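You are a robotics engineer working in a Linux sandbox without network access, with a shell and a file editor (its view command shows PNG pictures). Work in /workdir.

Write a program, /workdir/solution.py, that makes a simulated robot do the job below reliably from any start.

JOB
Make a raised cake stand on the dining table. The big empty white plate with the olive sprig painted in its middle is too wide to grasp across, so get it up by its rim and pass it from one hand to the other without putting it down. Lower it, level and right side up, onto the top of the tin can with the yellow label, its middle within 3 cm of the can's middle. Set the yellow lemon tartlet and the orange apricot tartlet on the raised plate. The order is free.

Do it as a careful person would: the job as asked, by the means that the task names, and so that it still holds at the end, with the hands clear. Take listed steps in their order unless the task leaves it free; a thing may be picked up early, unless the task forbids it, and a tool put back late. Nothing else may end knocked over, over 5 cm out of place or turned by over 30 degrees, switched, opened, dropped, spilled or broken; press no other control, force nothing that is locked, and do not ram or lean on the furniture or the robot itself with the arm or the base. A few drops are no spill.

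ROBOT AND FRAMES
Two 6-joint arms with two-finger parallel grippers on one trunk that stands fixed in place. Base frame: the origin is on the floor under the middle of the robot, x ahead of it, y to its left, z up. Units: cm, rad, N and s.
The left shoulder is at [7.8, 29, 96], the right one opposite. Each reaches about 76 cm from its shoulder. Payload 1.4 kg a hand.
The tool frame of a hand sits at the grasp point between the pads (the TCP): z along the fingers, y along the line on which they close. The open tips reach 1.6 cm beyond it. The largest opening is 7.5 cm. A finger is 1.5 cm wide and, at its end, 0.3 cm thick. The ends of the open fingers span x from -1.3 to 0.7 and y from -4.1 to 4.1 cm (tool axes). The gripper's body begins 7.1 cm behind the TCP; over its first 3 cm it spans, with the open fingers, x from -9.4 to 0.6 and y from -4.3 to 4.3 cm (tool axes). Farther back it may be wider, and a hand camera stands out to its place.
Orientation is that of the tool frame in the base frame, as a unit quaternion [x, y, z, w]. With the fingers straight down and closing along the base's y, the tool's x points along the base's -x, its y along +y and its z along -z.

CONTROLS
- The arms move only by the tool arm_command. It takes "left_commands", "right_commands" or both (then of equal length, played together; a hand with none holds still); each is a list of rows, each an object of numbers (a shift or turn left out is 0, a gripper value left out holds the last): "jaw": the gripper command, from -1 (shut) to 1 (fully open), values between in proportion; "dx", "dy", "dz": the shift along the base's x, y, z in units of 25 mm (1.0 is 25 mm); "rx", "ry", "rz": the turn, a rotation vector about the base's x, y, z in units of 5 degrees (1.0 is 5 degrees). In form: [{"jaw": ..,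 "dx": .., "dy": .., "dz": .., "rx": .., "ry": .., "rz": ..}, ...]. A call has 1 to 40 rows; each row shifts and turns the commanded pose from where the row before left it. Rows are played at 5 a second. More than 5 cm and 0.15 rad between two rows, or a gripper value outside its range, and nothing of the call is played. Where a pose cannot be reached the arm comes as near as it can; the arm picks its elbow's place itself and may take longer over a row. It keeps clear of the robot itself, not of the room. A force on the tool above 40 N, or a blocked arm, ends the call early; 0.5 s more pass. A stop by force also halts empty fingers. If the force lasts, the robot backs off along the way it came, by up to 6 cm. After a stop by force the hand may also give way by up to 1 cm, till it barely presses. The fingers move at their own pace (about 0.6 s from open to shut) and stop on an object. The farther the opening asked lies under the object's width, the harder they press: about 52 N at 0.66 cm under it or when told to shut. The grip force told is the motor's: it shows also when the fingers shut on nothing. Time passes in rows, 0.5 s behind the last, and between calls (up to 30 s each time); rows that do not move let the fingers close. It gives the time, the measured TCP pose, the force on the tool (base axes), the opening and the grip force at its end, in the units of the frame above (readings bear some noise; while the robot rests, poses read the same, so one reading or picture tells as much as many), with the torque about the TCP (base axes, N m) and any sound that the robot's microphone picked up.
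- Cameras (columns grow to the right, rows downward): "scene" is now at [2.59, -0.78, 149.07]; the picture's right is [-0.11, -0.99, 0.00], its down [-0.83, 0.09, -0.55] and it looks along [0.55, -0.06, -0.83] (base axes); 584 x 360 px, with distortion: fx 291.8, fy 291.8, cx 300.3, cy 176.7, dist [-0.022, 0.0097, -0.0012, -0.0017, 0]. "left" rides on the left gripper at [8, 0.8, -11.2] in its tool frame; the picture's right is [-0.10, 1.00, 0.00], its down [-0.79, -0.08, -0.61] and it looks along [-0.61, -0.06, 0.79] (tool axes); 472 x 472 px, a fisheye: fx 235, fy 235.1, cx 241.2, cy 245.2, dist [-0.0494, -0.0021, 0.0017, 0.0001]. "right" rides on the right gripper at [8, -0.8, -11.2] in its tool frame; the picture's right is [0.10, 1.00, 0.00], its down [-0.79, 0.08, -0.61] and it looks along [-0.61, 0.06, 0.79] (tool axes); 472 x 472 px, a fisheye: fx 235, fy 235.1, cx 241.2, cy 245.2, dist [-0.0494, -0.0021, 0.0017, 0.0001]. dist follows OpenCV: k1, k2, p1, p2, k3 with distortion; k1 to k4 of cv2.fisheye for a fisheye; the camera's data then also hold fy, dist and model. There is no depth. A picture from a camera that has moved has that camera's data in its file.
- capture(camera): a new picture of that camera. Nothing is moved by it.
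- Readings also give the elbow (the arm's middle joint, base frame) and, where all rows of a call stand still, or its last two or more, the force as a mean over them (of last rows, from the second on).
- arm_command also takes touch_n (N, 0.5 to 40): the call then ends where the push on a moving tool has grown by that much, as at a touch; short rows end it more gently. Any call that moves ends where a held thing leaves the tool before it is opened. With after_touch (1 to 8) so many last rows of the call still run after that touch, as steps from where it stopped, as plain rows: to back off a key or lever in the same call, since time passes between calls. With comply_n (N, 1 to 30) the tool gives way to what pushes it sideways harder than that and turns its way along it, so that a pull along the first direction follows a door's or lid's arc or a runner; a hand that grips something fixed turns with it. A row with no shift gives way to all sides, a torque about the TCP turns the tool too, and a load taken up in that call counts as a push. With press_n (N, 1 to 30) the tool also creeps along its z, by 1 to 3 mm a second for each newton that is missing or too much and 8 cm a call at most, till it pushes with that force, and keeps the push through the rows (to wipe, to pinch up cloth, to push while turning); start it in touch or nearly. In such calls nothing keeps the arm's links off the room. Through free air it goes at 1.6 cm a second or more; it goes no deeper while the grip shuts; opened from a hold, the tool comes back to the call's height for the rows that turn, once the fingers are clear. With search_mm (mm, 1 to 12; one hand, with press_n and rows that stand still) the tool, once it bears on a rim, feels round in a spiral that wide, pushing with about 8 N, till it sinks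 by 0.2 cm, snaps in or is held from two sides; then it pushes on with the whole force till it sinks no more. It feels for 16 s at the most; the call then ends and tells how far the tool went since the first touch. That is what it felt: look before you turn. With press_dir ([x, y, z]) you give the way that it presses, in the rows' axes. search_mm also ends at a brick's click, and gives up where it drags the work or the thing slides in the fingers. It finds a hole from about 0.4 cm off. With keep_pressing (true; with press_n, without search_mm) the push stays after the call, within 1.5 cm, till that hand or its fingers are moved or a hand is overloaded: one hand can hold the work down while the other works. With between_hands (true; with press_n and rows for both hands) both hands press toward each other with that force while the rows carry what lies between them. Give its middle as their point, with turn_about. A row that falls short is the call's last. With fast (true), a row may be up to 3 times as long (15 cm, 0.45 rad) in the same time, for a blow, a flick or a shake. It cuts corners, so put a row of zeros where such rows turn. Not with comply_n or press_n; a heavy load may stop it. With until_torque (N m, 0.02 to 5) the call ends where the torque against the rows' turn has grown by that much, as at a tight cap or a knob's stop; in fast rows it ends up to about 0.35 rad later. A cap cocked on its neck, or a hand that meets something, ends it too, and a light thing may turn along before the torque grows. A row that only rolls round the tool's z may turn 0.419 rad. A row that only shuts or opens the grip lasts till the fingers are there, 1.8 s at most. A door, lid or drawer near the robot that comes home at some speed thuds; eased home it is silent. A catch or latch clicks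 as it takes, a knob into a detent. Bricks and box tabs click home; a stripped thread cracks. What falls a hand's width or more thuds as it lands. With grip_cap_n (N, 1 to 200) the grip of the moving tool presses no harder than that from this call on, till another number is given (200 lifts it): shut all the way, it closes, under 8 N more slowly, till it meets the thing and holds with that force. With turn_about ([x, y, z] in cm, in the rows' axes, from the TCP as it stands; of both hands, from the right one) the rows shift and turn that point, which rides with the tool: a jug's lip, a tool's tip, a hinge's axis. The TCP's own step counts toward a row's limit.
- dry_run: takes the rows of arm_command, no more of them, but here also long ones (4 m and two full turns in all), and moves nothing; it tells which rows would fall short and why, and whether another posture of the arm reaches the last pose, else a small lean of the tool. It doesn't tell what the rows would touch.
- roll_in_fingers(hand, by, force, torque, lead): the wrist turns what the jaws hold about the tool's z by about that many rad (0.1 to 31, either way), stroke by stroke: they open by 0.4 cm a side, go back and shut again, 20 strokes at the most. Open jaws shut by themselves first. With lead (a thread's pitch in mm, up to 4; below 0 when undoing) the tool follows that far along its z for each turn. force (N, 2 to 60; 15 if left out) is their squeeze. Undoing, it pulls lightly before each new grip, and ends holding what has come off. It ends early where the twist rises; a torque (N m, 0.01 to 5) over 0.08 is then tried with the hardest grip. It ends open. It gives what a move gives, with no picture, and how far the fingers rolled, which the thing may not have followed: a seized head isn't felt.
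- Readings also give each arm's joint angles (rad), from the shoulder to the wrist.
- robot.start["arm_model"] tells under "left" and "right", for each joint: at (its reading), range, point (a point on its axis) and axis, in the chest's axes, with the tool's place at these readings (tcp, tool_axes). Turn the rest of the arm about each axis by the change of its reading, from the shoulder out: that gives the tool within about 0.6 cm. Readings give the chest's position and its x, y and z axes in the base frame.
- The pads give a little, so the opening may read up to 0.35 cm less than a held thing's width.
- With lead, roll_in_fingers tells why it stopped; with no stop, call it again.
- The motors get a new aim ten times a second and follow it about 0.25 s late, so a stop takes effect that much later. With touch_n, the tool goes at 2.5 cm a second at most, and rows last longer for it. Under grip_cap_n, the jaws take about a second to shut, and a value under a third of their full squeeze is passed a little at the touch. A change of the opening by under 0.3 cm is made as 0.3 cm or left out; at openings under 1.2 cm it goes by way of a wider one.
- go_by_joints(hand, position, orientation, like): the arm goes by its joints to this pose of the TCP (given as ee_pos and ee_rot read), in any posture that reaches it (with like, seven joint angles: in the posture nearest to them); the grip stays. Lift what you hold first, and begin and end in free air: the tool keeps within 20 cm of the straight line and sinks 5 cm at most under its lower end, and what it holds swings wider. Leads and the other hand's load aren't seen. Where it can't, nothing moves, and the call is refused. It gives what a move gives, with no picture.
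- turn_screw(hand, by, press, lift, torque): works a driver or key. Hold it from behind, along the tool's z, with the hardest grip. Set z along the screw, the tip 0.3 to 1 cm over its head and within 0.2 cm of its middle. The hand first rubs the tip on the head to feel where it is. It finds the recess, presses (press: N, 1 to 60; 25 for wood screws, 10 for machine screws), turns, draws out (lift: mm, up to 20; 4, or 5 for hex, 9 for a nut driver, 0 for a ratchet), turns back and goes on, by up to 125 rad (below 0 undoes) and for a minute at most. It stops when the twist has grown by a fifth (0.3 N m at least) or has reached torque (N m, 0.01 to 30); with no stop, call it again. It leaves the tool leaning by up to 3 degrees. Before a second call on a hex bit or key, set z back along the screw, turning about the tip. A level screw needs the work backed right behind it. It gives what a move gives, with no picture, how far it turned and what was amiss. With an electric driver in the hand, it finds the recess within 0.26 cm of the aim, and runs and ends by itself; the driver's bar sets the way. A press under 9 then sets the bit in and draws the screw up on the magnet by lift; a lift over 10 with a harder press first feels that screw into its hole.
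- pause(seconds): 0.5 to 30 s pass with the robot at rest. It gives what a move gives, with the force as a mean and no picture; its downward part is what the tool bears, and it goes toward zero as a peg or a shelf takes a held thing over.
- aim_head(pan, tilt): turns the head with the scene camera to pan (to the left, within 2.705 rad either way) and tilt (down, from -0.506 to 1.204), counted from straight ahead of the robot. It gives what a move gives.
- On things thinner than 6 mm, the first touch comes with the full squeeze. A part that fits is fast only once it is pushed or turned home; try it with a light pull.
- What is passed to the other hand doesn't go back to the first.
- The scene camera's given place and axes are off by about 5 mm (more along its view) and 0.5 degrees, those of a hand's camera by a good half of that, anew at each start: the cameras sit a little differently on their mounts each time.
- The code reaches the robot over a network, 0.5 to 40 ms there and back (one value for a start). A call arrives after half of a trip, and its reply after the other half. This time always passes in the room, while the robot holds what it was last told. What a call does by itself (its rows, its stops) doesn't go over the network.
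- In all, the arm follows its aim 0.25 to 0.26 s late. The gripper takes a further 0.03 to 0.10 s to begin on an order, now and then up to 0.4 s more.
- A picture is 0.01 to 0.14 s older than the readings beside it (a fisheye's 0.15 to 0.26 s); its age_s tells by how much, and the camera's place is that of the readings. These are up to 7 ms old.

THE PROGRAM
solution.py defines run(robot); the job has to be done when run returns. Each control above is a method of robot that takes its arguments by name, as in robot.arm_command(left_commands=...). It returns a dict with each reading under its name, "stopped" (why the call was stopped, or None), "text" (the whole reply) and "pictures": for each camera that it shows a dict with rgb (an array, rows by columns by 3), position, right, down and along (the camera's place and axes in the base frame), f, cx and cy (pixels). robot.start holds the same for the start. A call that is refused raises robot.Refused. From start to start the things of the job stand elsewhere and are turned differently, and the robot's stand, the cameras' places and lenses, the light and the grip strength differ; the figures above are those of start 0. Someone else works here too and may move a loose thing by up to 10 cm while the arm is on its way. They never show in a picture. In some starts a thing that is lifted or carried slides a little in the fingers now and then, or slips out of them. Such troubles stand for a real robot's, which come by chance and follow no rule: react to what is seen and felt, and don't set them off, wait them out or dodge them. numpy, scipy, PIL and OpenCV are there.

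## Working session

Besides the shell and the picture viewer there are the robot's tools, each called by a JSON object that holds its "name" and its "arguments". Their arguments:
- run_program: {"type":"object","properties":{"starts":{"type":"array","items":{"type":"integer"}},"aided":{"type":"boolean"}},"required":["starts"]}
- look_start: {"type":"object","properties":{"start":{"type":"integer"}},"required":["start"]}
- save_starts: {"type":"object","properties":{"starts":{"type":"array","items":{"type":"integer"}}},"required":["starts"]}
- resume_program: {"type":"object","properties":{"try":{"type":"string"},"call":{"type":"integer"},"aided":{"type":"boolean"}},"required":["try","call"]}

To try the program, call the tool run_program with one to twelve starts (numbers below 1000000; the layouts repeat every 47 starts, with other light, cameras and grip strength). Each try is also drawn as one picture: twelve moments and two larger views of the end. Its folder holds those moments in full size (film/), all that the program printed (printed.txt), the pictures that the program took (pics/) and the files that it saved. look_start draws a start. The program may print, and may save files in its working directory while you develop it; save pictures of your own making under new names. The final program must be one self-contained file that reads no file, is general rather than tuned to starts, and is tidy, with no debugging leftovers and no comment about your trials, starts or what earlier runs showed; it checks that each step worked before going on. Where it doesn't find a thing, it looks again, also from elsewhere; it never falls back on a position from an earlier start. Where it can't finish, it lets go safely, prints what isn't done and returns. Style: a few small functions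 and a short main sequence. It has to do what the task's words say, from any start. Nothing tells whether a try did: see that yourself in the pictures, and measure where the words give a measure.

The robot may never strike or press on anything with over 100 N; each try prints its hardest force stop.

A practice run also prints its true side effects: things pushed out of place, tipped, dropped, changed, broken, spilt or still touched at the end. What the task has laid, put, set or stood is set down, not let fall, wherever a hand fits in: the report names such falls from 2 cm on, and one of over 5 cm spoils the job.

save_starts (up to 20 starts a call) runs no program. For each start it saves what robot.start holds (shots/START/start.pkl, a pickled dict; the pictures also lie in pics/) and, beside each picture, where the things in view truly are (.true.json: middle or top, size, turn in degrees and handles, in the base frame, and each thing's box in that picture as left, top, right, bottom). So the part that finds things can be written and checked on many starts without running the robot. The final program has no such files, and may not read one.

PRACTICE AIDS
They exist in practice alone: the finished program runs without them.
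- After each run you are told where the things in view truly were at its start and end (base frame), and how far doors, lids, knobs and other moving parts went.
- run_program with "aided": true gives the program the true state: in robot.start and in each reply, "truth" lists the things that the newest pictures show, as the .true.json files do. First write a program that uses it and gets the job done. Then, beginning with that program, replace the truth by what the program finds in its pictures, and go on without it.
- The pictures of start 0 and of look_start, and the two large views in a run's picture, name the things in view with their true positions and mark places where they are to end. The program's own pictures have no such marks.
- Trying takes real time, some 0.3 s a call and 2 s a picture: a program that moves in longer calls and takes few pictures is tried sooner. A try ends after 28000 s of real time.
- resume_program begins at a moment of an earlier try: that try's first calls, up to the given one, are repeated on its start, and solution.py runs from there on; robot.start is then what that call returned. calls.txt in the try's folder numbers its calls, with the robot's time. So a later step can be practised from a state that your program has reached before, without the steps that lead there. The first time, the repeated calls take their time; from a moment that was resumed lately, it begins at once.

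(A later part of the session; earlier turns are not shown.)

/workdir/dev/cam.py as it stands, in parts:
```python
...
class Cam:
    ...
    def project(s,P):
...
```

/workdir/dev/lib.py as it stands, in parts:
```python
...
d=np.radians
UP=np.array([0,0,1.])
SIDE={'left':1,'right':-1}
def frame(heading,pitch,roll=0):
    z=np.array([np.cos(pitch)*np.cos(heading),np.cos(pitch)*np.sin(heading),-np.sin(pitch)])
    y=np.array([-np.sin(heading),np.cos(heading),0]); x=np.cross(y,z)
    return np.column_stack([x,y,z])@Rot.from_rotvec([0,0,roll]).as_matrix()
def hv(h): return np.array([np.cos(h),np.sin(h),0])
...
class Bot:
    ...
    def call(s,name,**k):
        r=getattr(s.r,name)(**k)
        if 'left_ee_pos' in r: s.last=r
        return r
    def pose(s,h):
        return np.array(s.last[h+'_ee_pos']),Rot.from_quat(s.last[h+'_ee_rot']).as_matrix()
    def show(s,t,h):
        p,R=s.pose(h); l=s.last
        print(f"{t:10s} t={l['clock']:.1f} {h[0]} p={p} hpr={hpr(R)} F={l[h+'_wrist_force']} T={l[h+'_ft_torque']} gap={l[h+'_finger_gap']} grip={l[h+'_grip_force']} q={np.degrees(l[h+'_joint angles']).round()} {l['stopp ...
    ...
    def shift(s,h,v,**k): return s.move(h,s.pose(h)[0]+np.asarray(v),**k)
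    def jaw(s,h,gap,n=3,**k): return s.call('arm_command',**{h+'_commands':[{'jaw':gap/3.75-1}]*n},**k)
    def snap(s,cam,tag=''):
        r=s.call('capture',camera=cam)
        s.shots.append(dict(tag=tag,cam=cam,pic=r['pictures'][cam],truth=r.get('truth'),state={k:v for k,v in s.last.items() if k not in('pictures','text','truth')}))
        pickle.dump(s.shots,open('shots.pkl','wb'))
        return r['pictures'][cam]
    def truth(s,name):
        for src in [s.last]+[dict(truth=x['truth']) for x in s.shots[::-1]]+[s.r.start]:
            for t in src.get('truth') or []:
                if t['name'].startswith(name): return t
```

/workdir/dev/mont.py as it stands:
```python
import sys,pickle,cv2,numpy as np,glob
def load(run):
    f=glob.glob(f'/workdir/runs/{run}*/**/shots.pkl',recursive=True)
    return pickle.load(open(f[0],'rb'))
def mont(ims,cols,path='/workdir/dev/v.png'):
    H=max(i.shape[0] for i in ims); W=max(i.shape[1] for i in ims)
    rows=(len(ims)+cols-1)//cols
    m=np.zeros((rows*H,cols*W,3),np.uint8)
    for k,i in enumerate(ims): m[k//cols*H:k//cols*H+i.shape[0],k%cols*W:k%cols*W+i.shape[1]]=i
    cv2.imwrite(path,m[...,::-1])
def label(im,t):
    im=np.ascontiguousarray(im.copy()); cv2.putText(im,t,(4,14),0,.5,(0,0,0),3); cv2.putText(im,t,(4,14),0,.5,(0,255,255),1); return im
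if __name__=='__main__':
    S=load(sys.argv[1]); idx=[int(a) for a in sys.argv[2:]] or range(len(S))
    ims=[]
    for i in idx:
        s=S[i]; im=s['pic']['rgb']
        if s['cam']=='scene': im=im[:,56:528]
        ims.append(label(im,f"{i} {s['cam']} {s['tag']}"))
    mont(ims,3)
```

View /workdir/dev/v.png

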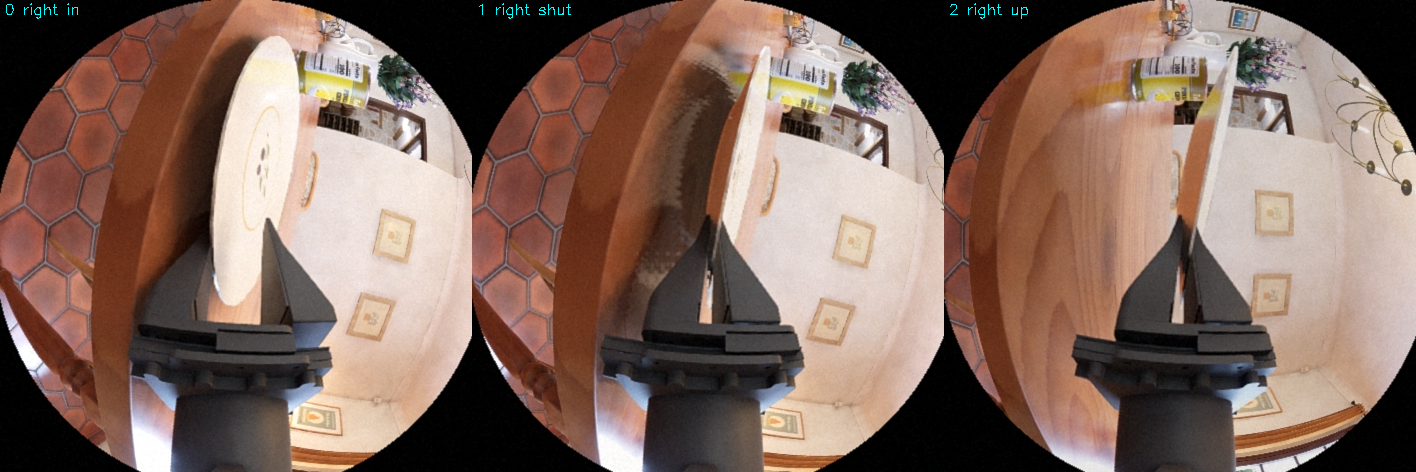

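```bash
cd /workdir
cat > dev/lib2.py <<'E'
def ik(hand,p,R):
    x,z=R[:,0],R[:,2]
    W=p-16.62*z-4.4*x-[6,30*SIDE[hand],96.]
    psi=np.arctan2(W[1],W[0]); r=hv(psi); n=hv(psi+np.pi/2)
    a=np.arctan2(z@r,z[2])%(2*np.pi); b=np.arcsin(z@n)
    rho=W@r-7.4*np.sin(a)-2; h=W[2]-7.4*np.cos(a)
    L1,L2=26.4,25.22
    D=np.hypot(rho,h)
    e=np.arccos(np.clip((D*D-L1*L1-L2*L2)/(2*L1*L2),-1,1))
    q3=e+0.240; q1=np.arctan2(rho,h)-np.arctan2(L2*np.sin(e),L1+L2*np.cos(e)); q4=a-q1-q3
    x0=np.cos(a)*r-np.sin(a)*UP
    roll=np.arctan2(np.cross(x0,x)@z,x0@x)
    return np.array([psi,q1,q3,q4,b,roll]),L1+L2-D
def fk(hand,q):
    psi,q1,q3,q4,b,roll=q; r=hv(psi); n=hv(psi+np.pi/2)
    link=lambda t: np.sin(t)*r+np.cos(t)*UP
    a=q1+q3+q4
    W=np.array([6,30*SIDE[hand],96.])+2*r+26.4*link(q1)+25.22*link(q1+q3-0.240)+7.4*link(a)
    z=np.cos(b)*link(a)+np.sin(b)*n; x0=link(a+np.pi/2); x=np.cos(roll)*x0+np.sin(roll)*np.cross(z,x0)
    return W+16.62*z+4.4*x,np.column_stack([x,np.cross(z,x),z])
def ease(hand,p,R):
    q,slack=ik(hand,p,R)
    return min(1.48-abs(q[3]),2*(1.4-abs(q[4])),2.0-abs(q[5]),2.95-q[2],2.0-q[1],slack/10)
def follow(b,h,poses,gap=None,hold=0,**k):
    p0,R0=b.pose(h); rows=[]
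    for p,R in poses:
        dp=p-p0; dr=Rot.from_matrix(R@R0.T).as_rotvec()
        n=int(max(1,np.ceil(np.linalg.norm(dp)/4.5),np.ceil(np.linalg.norm(dr)/.14)))
        row=dict(zip(['dx','dy','dz','rx','ry','rz'],map(float,np.r_[dp/2.5,dr/d(5)]/n)))
        if gap is not None: row['jaw']=gap/3.75-1
        rows+=[row]*n; p0,R0=p,R
    rows+=[{}]*hold
    for i in range(0,len(rows),40):
        r=b.call('arm_command',**{h+'_commands':rows[i:i+40]},**k)
        if r['stopped']: print('STOP',r['stopped']); break
    return r
def eased(n): return (1-np.cos(np.pi*np.arange(1,n+1)/n))/2
def swing(b,h,p,R,**k):
    q0=ik(h,*b.pose(h))[0]; q1=ik(h,np.array(p,float),R)[0]
    n=int(np.abs(q1-q0).max()/.09)+3
    return follow(b,h,[fk(h,q0+s*(q1-q0)) for s in eased(n)],**k)
def line(b,h,p=None,R=None,speed=10,**k):
    p0,R0=b.pose(h); p=p0 if p is None else np.array(p,float); R=R0 if R is None else R
    dr=Rot.from_matrix(R@R0.T).as_rotvec()
    n=int(5*(np.linalg.norm(p-p0)+25*np.linalg.norm(dr))/speed)+2
    return follow(b,h,[(p0+s*(p-p0),Rot.from_rotvec(s*dr).as_matrix()@R0) for s in eased(n)],**k)
E
cat > dev/e4.py <<'E'
def run(robot):
    b=Bot(robot)
    def pl(h):
        t=b.truth('dinner'); p,R=b.pose(h); print('     plate',t['centre'],t['tilt'],t['yaw'],'in tool',(np.array(t['centre'])-p)@R)
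    def where(n):
        c=np.array(b.truth(n)['centre']); c[2]=76.5; return c
    swing(b,'left',[22,48,102],frame(d(30),d(80))); swing(b,'right',[22,-50,102],frame(d(-30),d(80)))
    b.call('aim_head',pan=0,tilt=0.95); b.snap('scene','survey')
    c=where('dinner')
    def score(H): return min(ease('right',c-r*hv(H)+z*UP,frame(H,d(p),d(90))) for r,z,p in [(16,2,23),(10,2,23),(10,6,13),(10,16,13)])
    H=max(d(np.arange(-20,130,2.5)),key=score); print('H',np.degrees(H),score(H))
    R=frame(H,d(23),d(90)); u=hv(H)
    swing(b,'right',c-18*u+14*UP,R,gap=3.0,hold=2); b.snap('right','pre')
    c=where('dinner'); print('plate',c)
    line(b,'right',c-16*u+4*UP,R); line(b,'right',c-16*u+3.5*UP,R,hold=2); b.show('pre1','right'); b.snap('right','low')
    b.call('arm_command',right_commands=[{}]*8,press_n=2,press_dir=[0,0,-1]); b.show('touch','right')
    p=b.pose('right')[0]; t=c-9.8*u; t[2]=p[2]
    line(b,'right',t,speed=2.5,press_n=2,press_dir=[0,0,-1]); b.show('in','right'); pl('right')
    b.jaw('right',0); b.show('shut','right'); pl('right')
    line(b,'right',b.pose('right')[0]+4*UP,frame(H,d(13),d(90)),speed=4); b.show('up','right'); pl('right')
    line(b,'right',b.pose('right')[0]+11*UP,frame(H,d(13),d(90)),speed=6); b.show('up2','right'); pl('right')
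    S=np.array([50,-5,94.]); Hr=d(65); Hl=d(-55)
    line(b,'right',S-10*hv(Hr),frame(Hr,d(13),d(90)),speed=8,hold=2); b.show('station','right'); pl('right')
    b.snap('scene','station'); b.snap('right','station'); pl('right')
    c=np.array(b.truth('dinner')['centre']); R=frame(Hl,d(13),d(-90)); u=hv(Hl)
    swing(b,'left',c-20*u+8*UP,R,gap=5,hold=2); b.show('Lpre','left'); b.snap('left','Lpre')
    line(b,'left',c-17*u+1*UP,R,hold=2); b.snap('left','Lpre2');
    c=np.array(b.truth('dinner')['centre'])
    line(b,'left',c-9.8*u+0.2*UP,R,speed=5,hold=2); b.show('Lin','left'); pl('left'); b.snap('left','Lin')
    b.jaw('left',0); b.show('Lshut','left'); b.show('','right'); pl('left')
    b.jaw('right',4); b.show('Ropen','left'); b.show('','right'); pl('left')
    line(b,'right',b.pose('right')[0]-9*b.pose('right')[1][:,2]+0*UP,speed=6); pl('left')
    swing(b,'right',[22,-50,102],frame(d(-30),d(80))); b.snap('scene','left holds')
    k=where('can'); Hc=np.arctan2(k[1]-30,k[0]-6)
    def score(H): return ease('left',k-10*hv(H)+14*UP,frame(H,d(13),d(-90)))
    H=max(Hc+d(np.arange(-40,10,2.5)),key=score); print('Hc',np.degrees([Hc,H]),score(H))
    line(b,'left',k-10*hv(H)+16.5*UP,frame(H,d(13),d(-90)),speed=8,hold=2); b.show('over','left'); pl('left'); b.snap('scene','over'); b.snap('left','over')
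    e=where('can')-where('dinner'); line(b,'left',b.pose('left')[0]+e,speed=4); pl('left')
    for i in range(7):
        b.shift('left',[0,0,-.9],step=.3); b.show('down','left'); pl('left')
        if b.truth('dinner')['centre'][2]<89.05: break
    b.jaw('left',1.5); pl('left'); b.jaw('left',4); b.show('open','left'); pl('left')
    line(b,'left',b.pose('left')[0]-8*b.pose('left')[1][:,2],speed=5); pl('left'); b.snap('scene','end')
E
cat dev/lib.py dev/lib2.py dev/e4.py > solution.py
```

```text
(no output)
```

{"name": "run_program", "arguments": {"starts": [0], "aided": true}}

```text
start 0: the program ran to its end; ended at 68 s after 37 calls; force stops 0; side effects: dinner plate was dropped, not set down; picture: runs/008_start0/film.png
truly, at the start (base frame, cm): dinner plate middle [52.2, -34.7, 77.4], turned -82.0 degrees; can of fruit middle [62.4, -13.1, 82.2], turned 16.0 degrees; lemon tartlet middle [47.2, 20.0, 78.1], turned -136.0 degrees; apricot tartlet middle [70.9, 23.1, 78.8], turned -56.0 degrees
truly, at the end (base frame, cm): dinner plate middle [49.8, -4.4, 77.4], turned -43.0 degrees; can of fruit middle [63.2, -13.8, 82.2], turned 18.0 degrees; lemon tartlet middle [47.2, 20.0, 78.1], turned -136.0 degrees; apricot tartlet middle [70.9, 23.1, 78.8], turned -56.0 degrees; flower jug middle [90.1, 24.6, 86.6], turned 130.0 degrees; flower bunch middle [91.9, 22.6, 101.9], turned -180.0 degrees
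   t=33.5 r p=[ 45.74 -14.08  94.9 ] hpr=[65.7  11.86 89.94] F=[-2.9, 0.0, -3.6] T=[-0.59, 0.22, -0.02] gap=0.29 grip=52.0 q=[ -1.  25.   0. 125. -32.  26.  65.] 
     plate [51.1, -3.0, 93.4] 6 -52.0 in tool [-0.33  1.06 12.35]
     plate [51.1, -3.0, 93.4] 6 -52.0 in tool [-0.33  1.06 12.35]
Lpre       t=39.1 l p=[ 39.74  13.56 101.68] hpr=[-53.85  12.92 -89.28] F=[-0.1, 2.2, 1.0] T=[0.06, 0.02, 0.04] gap=5.0 grip=0.0 q=[  2.  -4.   0. 143. -28.  40.  73.] 
Lin        t=44.1 l p=[46.22  6.93 92.88] hpr=[-51.77  14.03 -90.3 ] F=[-4.2, 8.8, 0.8] T=[-0.11, -0.09, -0.09] gap=4.97 grip=0.0 q=[ 13.  25.   0. 134. -51.  52.  79.] 
     plate [54.0, -5.6, 92.2] 7 -58.0 in tool [ 1.66 -2.89 14.38]
Lshut      t=45.7 l p=[46.33  6.5  93.23] hpr=[-52.09  13.72 -89.93] F=[-1.7, 6.7, 0.9] T=[-0.03, 0.0, -0.03] gap=0.0 grip=36.5 q=[ 13.  25.   0. 133. -51.  52.  79.] 
           t=45.7 r p=[ 47.38 -15.71  94.28] hpr=[59.94 13.45 88.4 ] F=[-3.4, -4.9, -4.2] T=[-0.86, 0.26, -0.23] gap=0.43 grip=51.8 q=[ -3.  25.   0. 125. -32.  30.  64.] 
     plate [53.8, -5.6, 91.0] 11 -58.0 in tool [ 1.54 -1.19 14.26]
Ropen      t=47.1 l p=[45.55  5.35 93.24] hpr=[-54.19  13.58 -90.05] F=[-3.1, 1.1, 1.6] T=[0.04, -0.05, 0.06] gap=0.0 grip=36.5 q=[ 15.  25.   0. 133. -51.  52.  79.] 
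           t=47.1 r p=[ 45.7  -13.79  96.65] hpr=[68.24  8.52 86.62] F=[0.9, -0.3, -3.5] T=[-0.03, 0.01, -0.02] gap=4.03 grip=0.1 q=[ -1.  25.   0. 124. -36.  22.  65.] 
     plate [49.8, -4.4, 77.4] 0 -43.0 in tool [ 2.25 12.96 13.82]
     plate [49.8, -4.4, 77.4] 0 -43.0 in tool [ 2.24 12.96 13.81]
Hc [-37.44 -64.94] 0.6502251440071503
over       t=58.2 l p=[58.9  -4.7  93.67] hpr=[-65.03  12.72 -90.01] F=[-6.5, 1.5, 0.4] T=[0.0, -0.06, 0.02] gap=0.0 grip=37.1 q=[ 20.  55.   0.  76. -23.  46.  78.] 
     plate [49.8, -4.4, 77.4] 0 -43.0 in tool [ 8.12 16.78 -0.43]
     plate [49.8, -4.4, 77.4] 0 -43.0 in tool [11.95 18.05 -6.7 ]
down       t=62.5 l p=[64.9  -9.05 92.88] hpr=[-65.77  12.67 -89.85] F=[-1.6, 1.4, 2.3] T=[0.02, -0.03, 0.0] gap=0.0 grip=36.7 q=[22. 86.  0. 16.  5. 47. 78.] 
     plate [49.8, -4.4, 77.4] 0 -43.0 in tool [11.91 17.36 -6.79]
     plate [49.8, -4.4, 77.4] 0 -43.0 in tool [11.86 16.82 -6.86]
open       t=65.2 l p=[64.95 -9.13 93.11] hpr=[-65.89  11.82 -89.38] F=[0.7, -1.1, 1.1] T=[-0.08, -0.08, -0.06] gap=4.0 grip=0.0 q=[22. 85.  0. 18.  3. 47. 78.] 
     plate [49.8, -4.4, 77.4] 0 -43.0 in tool [12.09 17.4  -7.06]
     plate [49.8, -4.4, 77.4] 0 -43.0 in tool [11.   15.76  0.87]
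```

```bash
cd /workdir; head -c 3000 runs/008_start0/printed.txt;  python3 dev/mont.py 008 3 4 5 6 7 9 10 11
```

```text
H 29.999999999999996 0.4848359732834475
plate [ 52.2 -34.7  76.5]
pre1       t=14.2 r p=[ 38.58 -42.76  80.03] hpr=[29.5  22.88 89.39] F=[-0.6, -1.3, 1.8] T=[0.01, -0.01, 0.02] gap=3.02 grip=0.2 q=[-48.  40.   0. 130. -17.  26.  28.] 
touch      t=16.4 r p=[ 38.47 -42.54  78.85] hpr=[29.93 22.26 90.22] F=[-3.2, 0.8, 5.0] T=[-0.04, 0.1, -0.02] gap=3.02 grip=0.1 q=[-48.  43.   0. 130. -19.  25.  29.] 
in         t=19.7 r p=[ 41.49 -42.19  78.98] hpr=[25.13 26.04 95.06] F=[-25.4, -4.6, 13.0] T=[-1.55, 0.82, -2.12] gap=2.99 grip=0.0 q=[-44.  42.   0. 132. -30.  33.  47.] 
     plate [52.2, -34.7, 77.4] 0 -82.0 in tool [ 2.6   4.02 12.26]
shut       t=21.0 r p=[ 44.18 -39.75  80.47] hpr=[29.92 20.76 87.29] F=[-0.3, 0.5, 1.6] T=[0.22, -0.48, -0.09] gap=0.32 grip=52.4 q=[-38.  43.   0. 129. -37.  30.  46.] 
     plate [54.9, -33.1, 78.2] 7 -86.0 in tool [ 0.3   2.36 12.59]
up         t=23.8 r p=[ 43.59 -39.4   81.57] hpr=[28.88 19.05 94.11] F=[2.2, -0.9, -6.5] T=[-0.26, 0.29, 0.04] gap=0.29 grip=51.5 q=[-39.  42.   0. 133. -43.  29.  56.] 
     plate [54.6, -33.1, 78.9] 13 -90.0 in tool [ 0.32  1.6  12.86]
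up2        t=26.9 r p=[ 43.68 -39.84  90.99] hpr=[27.92 15.02 93.22] F=[0.5, -0.2, -6.0] T=[-0.34, 0.71, -0.11] gap=0.29 grip=51.6 q=[-40.  24.   0. 135. -33.  27.  61.] 
     plate [54.9, -33.9, 89.0] 11 -91.0 in tool [ 0.07  1.37 12.78]
station    t=33.5 r p=[ 45.74 -14.08  94.9 ] hpr=[65.7  11.86 89.94] F=[-2.9, 0.0, -3.6] T=[-0.59, 0.22, -0.02] gap=0.29 grip=52.0 q=[ -1.  25.   0. 125. -32.  26.  65.] 
     plate [51.1, -3.0, 93.4] 6 -52.0 in tool [-0.33  1.06 12.35]
     plate [51.1, -3.0, 93.4] 6 -52.0 in tool [-0.33  1.06 12.35]
Lpre       t=39.1 l p=[ 39.74  13.56 101.68] hpr=[-53.85  12.92 -89.28] F=[-0.1, 2.2, 1.0] T=[0.06, 0.02, 0.04] gap=5.0 grip=0.0 q=[  2.  -4.   0. 143. -28.  40.  73.] 
Lin        t=44.1 l p=[46.22  6.93 92.88] hpr=[-51.77  14.03 -90.3 ] F=[-4.2, 8.8, 0.8] T=[-0.11, -0.09, -0.09] gap=4.97 grip=0.0 q=[ 13.  25.   0. 134. -51.  52.  79.] 
     plate [54.0, -5.6, 92.2] 7 -58.0 in tool [ 1.66 -2.89 14.38]
Lshut      t=45.7 l p=[46.33  6.5  93.23] hpr=[-52.09  13.72 -89.93] F=[-1.7, 6.7, 0.9] T=[-0.03, 0.0, -0.03] gap=0.0 grip=36.5 q=[ 13.  25.   0. 133. -51.  52.  79.] 
           t=45.7 r p=[ 47.38 -15.71  94.28] hpr=[59.94 13.45 88.4 ] F=[-3.4, -4.9, -4.2] T=[-0.86, 0.26, -0.23] gap=0.43 grip=51.8 q=[ -3.  25.   0. 125. -32.  30.  64.] 
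     plate [53.8, -5.6, 91.0] 11 -58.0 in tool [ 1.54 -1.19 14.26]
Ropen      t=47.1 l p=[45.55  5.35 93.24] hpr=[-54.19  13.58 -90.05] F=[-3.1, 1.1, 1.6] T=[0.04, -0.05, 0.06] gap=0.0 grip=36.5 q=[ 15.  25.   0. 133. -51.  52.  79.] 
           t=47.1 r p=[ 45.7  -13.79  96.65] hpr=[68.24  8.52 86.62] F=[0.9, -0.3, -3.5] T=[-0.03, 0.01, -0.02] gap=4.03 grip=0.1 q=[ -1.  25.   0. 124. -36.  22.  65.] 
     plate [49.8, -4.4, 77.4] 0 -43.0 in tool [ 2.25 12.96 13.82]
     plate [49.8, -4.4, 77.4] 0 -43.0 in tool [ 2.24 12.96 13.81]
Hc [-37.44 -64.94] 0.6502251440071503
over       t=58.2 l p
```

View /workdir/dev/v.png

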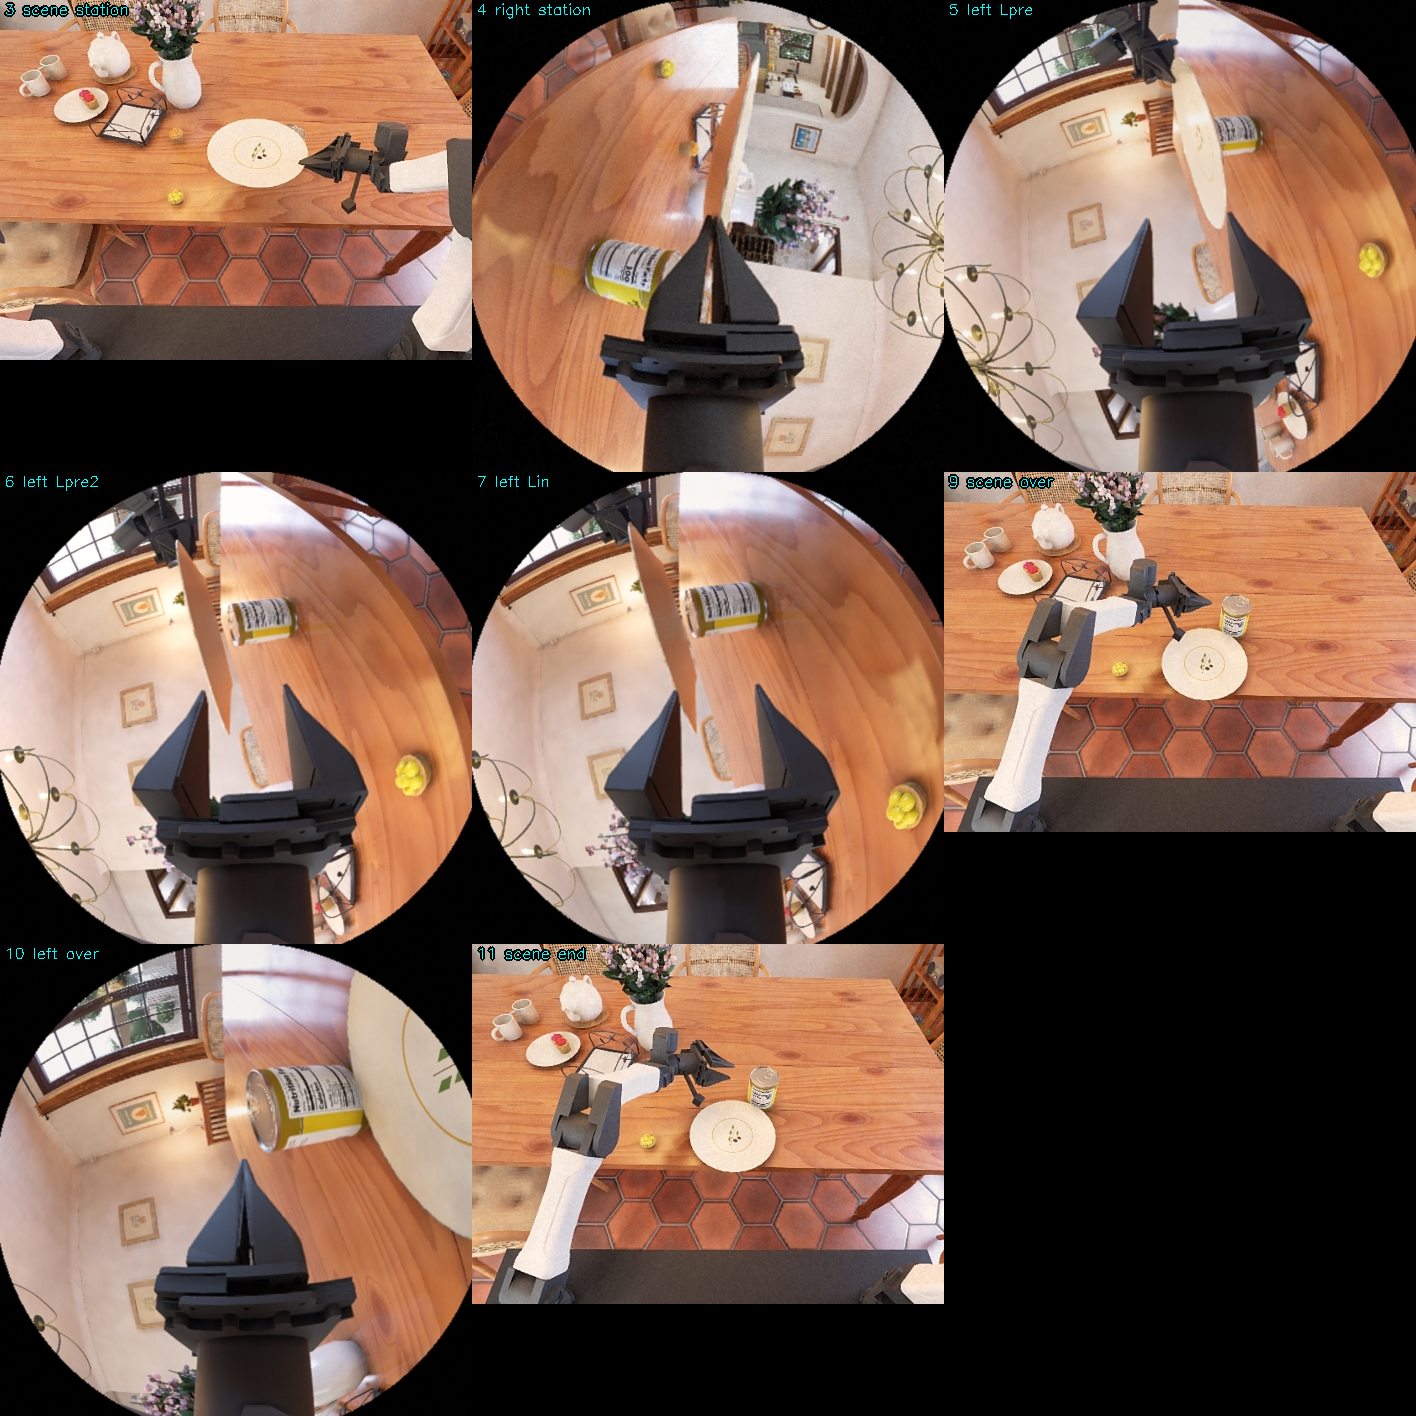

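```bash
cd /workdir
cat > dev/plate.py <<'E'
import numpy as np, cv2
from scipy.optimize import least_squares
from scipy.spatial.transform import Rotation as Rot
PLATE_R=12.45
def circle(c,n,r,t):
    u=np.cross([0,1.,0],n); u/=np.linalg.norm(u); v=np.cross(n,u)
    return c+r*(np.cos(t)[:,None]*u+np.sin(t)[:,None]*v)
def sample(img,uv):
    uv=uv.astype(np.float32)
    return cv2.remap(img,uv[...,0],uv[...,1],cv2.INTER_LINEAR,borderMode=cv2.BORDER_CONSTANT)
def normal_of(x):
    n=np.array([x[0],x[1],1.]); return n/np.linalg.norm(n)
def fit_plate(cam,c,n=(0,0,1.),reach=20,dbg=None):
    img=cam.rgb.astype(np.float32)
    t=np.linspace(0,2*np.pi,120,endpoint=False)
    x=np.r_[c,np.array(n[:2])/n[2]]; x0=x.copy()
    proj=lambda x,r=PLATE_R,t=t: cam.project(circle(x[:3],normal_of(x[3:]),r,t))
    for w in (reach,reach*.6,6,3,3):
        white=np.median(sample(img,np.stack([proj(x,r) for r in (4,7,8.5)])).reshape(-1,3),axis=0)
        uv=proj(x); tan=np.roll(uv,-1,0)-np.roll(uv,1,0); out=np.c_[tan[:,1],-tan[:,0]]/np.linalg.norm(tan,axis=1)[:,None]
        out*=np.sign(np.sum(out*(uv-uv.mean(0))))
        s=np.arange(-w-4,w+4.1,.5)
        prof=sample(img,uv[:,None]+s[:,None]*out[:,None])
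        off=np.linalg.norm(prof-white,axis=2)
        step=off[:,6:-2]-off[:,2:-6]                       # rise over 2 px
        inner=off[:,:-8]
        score=np.minimum(step,70)+.2*step-1.0*np.maximum(inner-25,0)
        k=score.argmax(1); i=np.arange(len(t))
        good=(score[i,k]>20)&(prof[i,k+8].max(1)>70)
        # centroid of the gradient of the blue channel
        g=np.maximum(np.diff(off,axis=1),0); idx=k[:,None]+np.arange(8); gw=g[i[:,None],idx]**2
        e=(gw*(s[idx]+.25)).sum(1)/(gw.sum(1)+1e-6)
        pts=uv+e[:,None]*out
        res=lambda x: np.r_[((proj(x)-pts)*out).sum(1)[good],(x-x0)*[.05,.05,.05,1,1]]
        for sc in (max(w/4,.5),.5):
            x=least_squares(res,x,loss='cauchy',f_scale=sc,x_scale=[1,1,1,.05,.05]).x
    r=res(x)[:-5]
    if dbg is not None: dbg.update(pts=pts[good],uv=proj(x),r=r)
    return x[:3],normal_of(x[3:]),np.sum(np.abs(r)<.8)/len(t)
E
cat > dev/t2.py <<'E'
import sys,time; sys.path.insert(0,'/workdir/dev')
from mont import *; from cam import *; from plate import *
np.set_printoptions(precision=2, suppress=True)
ims=[]
for run,idx in [('005',[0,1,2]),('008',[0,1,2,3,5,8,11])]:
  S=load(run)
  for i in idx:
    s=S[i]; c=Cam(s['pic']); t=[t for t in s['truth'] if t['name'].startswith('dinner')][0]
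    g=np.array(t['centre'])+[0,0,.75]; dbg={}; t0=time.time()
    p,n,q=fit_plate(c,g,reach=20 if c.fish else 10,dbg=dbg)
    print(run,i,s['cam'],s['tag'],'err',p-g,'tilt',np.degrees(n[:2]),'true tilt',t['tilt'],'q %.2f'%q,'rms %.2f'%np.median(np.abs(dbg['r'])),'%.2fs'%(time.time()-t0))
    im=c.rgb.copy()
    for u in dbg['uv']: im[int(round(u[1]))%im.shape[0],int(round(u[0]))%im.shape[1]]=(0,0,255)
    for u in dbg['pts']: im[int(round(u[1]))%im.shape[0],int(round(u[0]))%im.shape[1]]=(0,255,0)
    m=dbg['uv'].mean(0).astype(int); ims.append(cv2.resize(cv2.getRectSubPix(im,(230,230),(float(m[0]),float(m[1]))),None,fx=1.3,fy=1.3))
mont(ims,5)
E
python3 dev/t2.py
```

```text
005 0 right pre0 err [ 0.23 -1.01  0.24] tilt [-2.32  2.32] true tilt 0 q 0.89 rms 0.12 0.03s
005 1 right pre1 err [-0.4  -0.2   0.18] tilt [-2.34  2.46] true tilt 0 q 0.77 rms 0.22 0.04s
005 2 scene pre1 err [-0.66 -0.02  0.26] tilt [0.14 0.15] true tilt 0 q 1.00 rms 0.07 0.02s
008 0 scene survey err [-0.66 -0.02  0.32] tilt [0.15 0.05] true tilt 0 q 1.00 rms 0.08 0.02s
008 1 right pre err [-0.11 -0.76  0.25] tilt [-2.02  2.64] true tilt 0 q 0.83 rms 0.13 0.03s
008 2 right low err [-0.57 -0.05  0.21] tilt [-2.2   2.68] true tilt 0 q 0.73 rms 0.33 0.03s
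008 3 scene station err [-0.44 -0.1   0.28] tilt [ 6.45 -0.6 ] true tilt 6 q 0.96 rms 0.10 0.03s
008 5 left Lpre err [-0.34 -0.13  1.75] tilt [5.59 1.22] true tilt 6 q 0.69 rms 0.32 0.05s
008 8 scene left holds err [-0.55 -0.14  0.27] tilt [ 0.29 -0.08] true tilt 0 q 0.97 rms 0.11 0.03s
008 11 scene end err [-0.56 -0.14  0.27] tilt [ 0.33 -0.08] true tilt 0 q 0.98 rms 0.10 0.03s
```

View /workdir/dev/v.png

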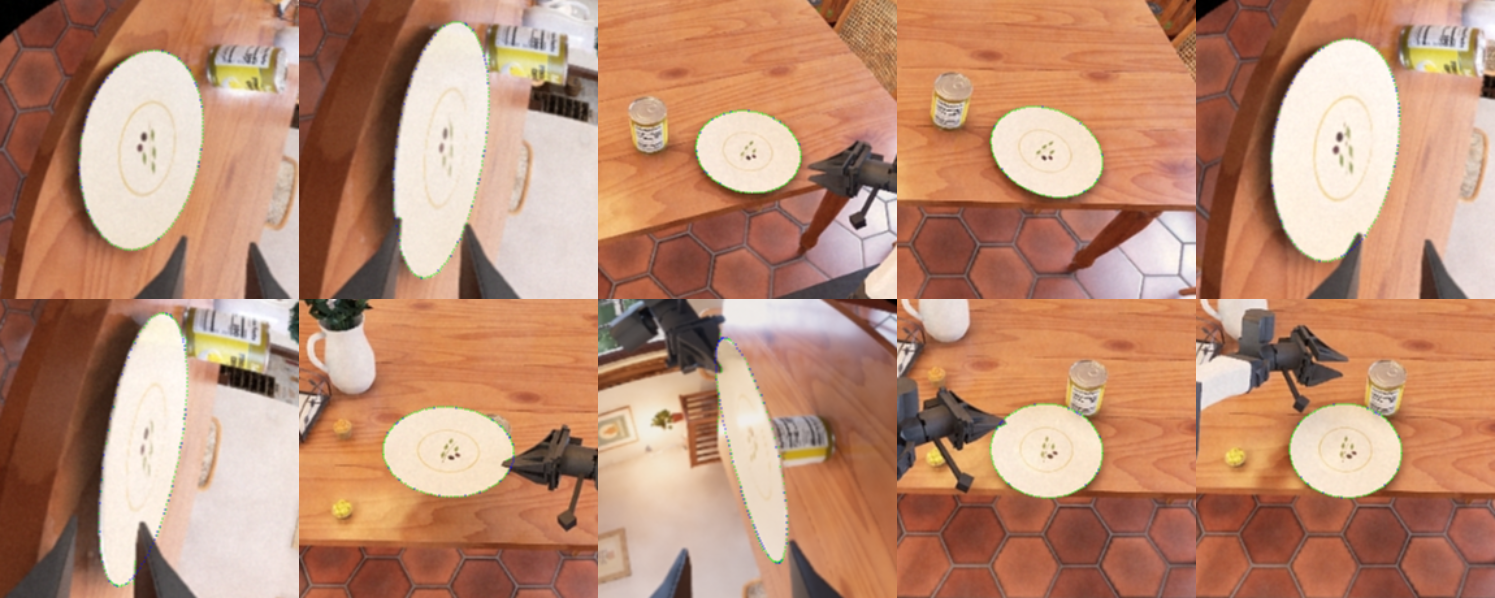

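```bash
cd /workdir
cat > dev/lib3.py <<'E'
def hand_balls(gap):
    B=[(-4.4,0,-12.5,3.3),(-4.4,0,-17,4),(8.9,0,-12.4,3),(4,0,-12,1.2)]
    for s in (1,-1):
        B+=[(-.3,s*(gap/2+.3),.8,.9),(-.5,s*(gap/2+.7),-2,1.3),(-3.5,s*(gap/2+.7),-2.5,1.3),(-1,s*(gap/2+1.2),-5.5,1.9),(-4.4,s*(gap/2+1.2),-5.5,1.9),(-7.6,s*(gap/2+1.2),-6.5,1.9),(-2,2*s,-8.5,2.8),(-7,2*s,-8.5,2.8)]
    return np.array(B)
def room(p,R,gap,obst):
    B=hand_balls(gap); P=p+B[:,:3]@R.T
    return min([(np.hypot(np.maximum(np.hypot(*(P[:,:2]-c[:2]).T)-r,0),np.maximum(P[:,2]-top,0))-B[:,3]).min() for c,r,top in obst]+[9])
E
cat > dev/e5.py <<'E'
def run(robot):
    b=Bot(robot)
    def where(n):
        c=np.array(b.truth(n)['centre']); c[2]=76.5; return c
    swing(b,'left',[22,48,102],frame(d(30),d(80))); swing(b,'right',[22,-50,102],frame(d(-30),d(80)))
    b.call('aim_head',pan=0,tilt=0.95); b.snap('scene','survey')
    for n,o in (('lemon','apricot'),('apricot','lemon')):
        c=where(n); H0=np.arctan2(c[1]-30,c[0]-6); obst=[(where('can'),4.3,88),(where(o),2.3,81.1)]
        best=None
        for dh in range(-60,61,10):
            for pt in range(36,72,4):
                R=frame(H0+d(dh),d(pt)); p=c+2*UP
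                sc=min(room(p,R,7.5,obst),2.5)+10*min(ease('left',p,R),.12)-abs(dh)*.004-abs(pt-56)*.01
                if best is None or sc>best[0]: best=sc,dh,pt,R,room(p,R,7.5,obst),ik('left',p,R)[1]
        sc,dh,pt,R,rm,sl=best; u=hv(H0+d(dh)); open('plan.txt','a').write(f'{n} {dh} {pt} {rm:.1f} {sl:.1f}\n')
        swing(b,'left',c+18*UP-5*u,R); line(b,'left',c+12*UP-3*u,R,hold=2); b.snap('left',n+' far')
        if sl>-1 and rm>1:
            line(b,'left',where(n)+7*UP-2*u,R,hold=2); b.snap('left',n+' near')
        line(b,'left',c+18*UP-5*u,R)
E
cat dev/lib.py dev/lib2.py dev/lib3.py dev/e5.py > solution.py
```

```text
(no output)
```

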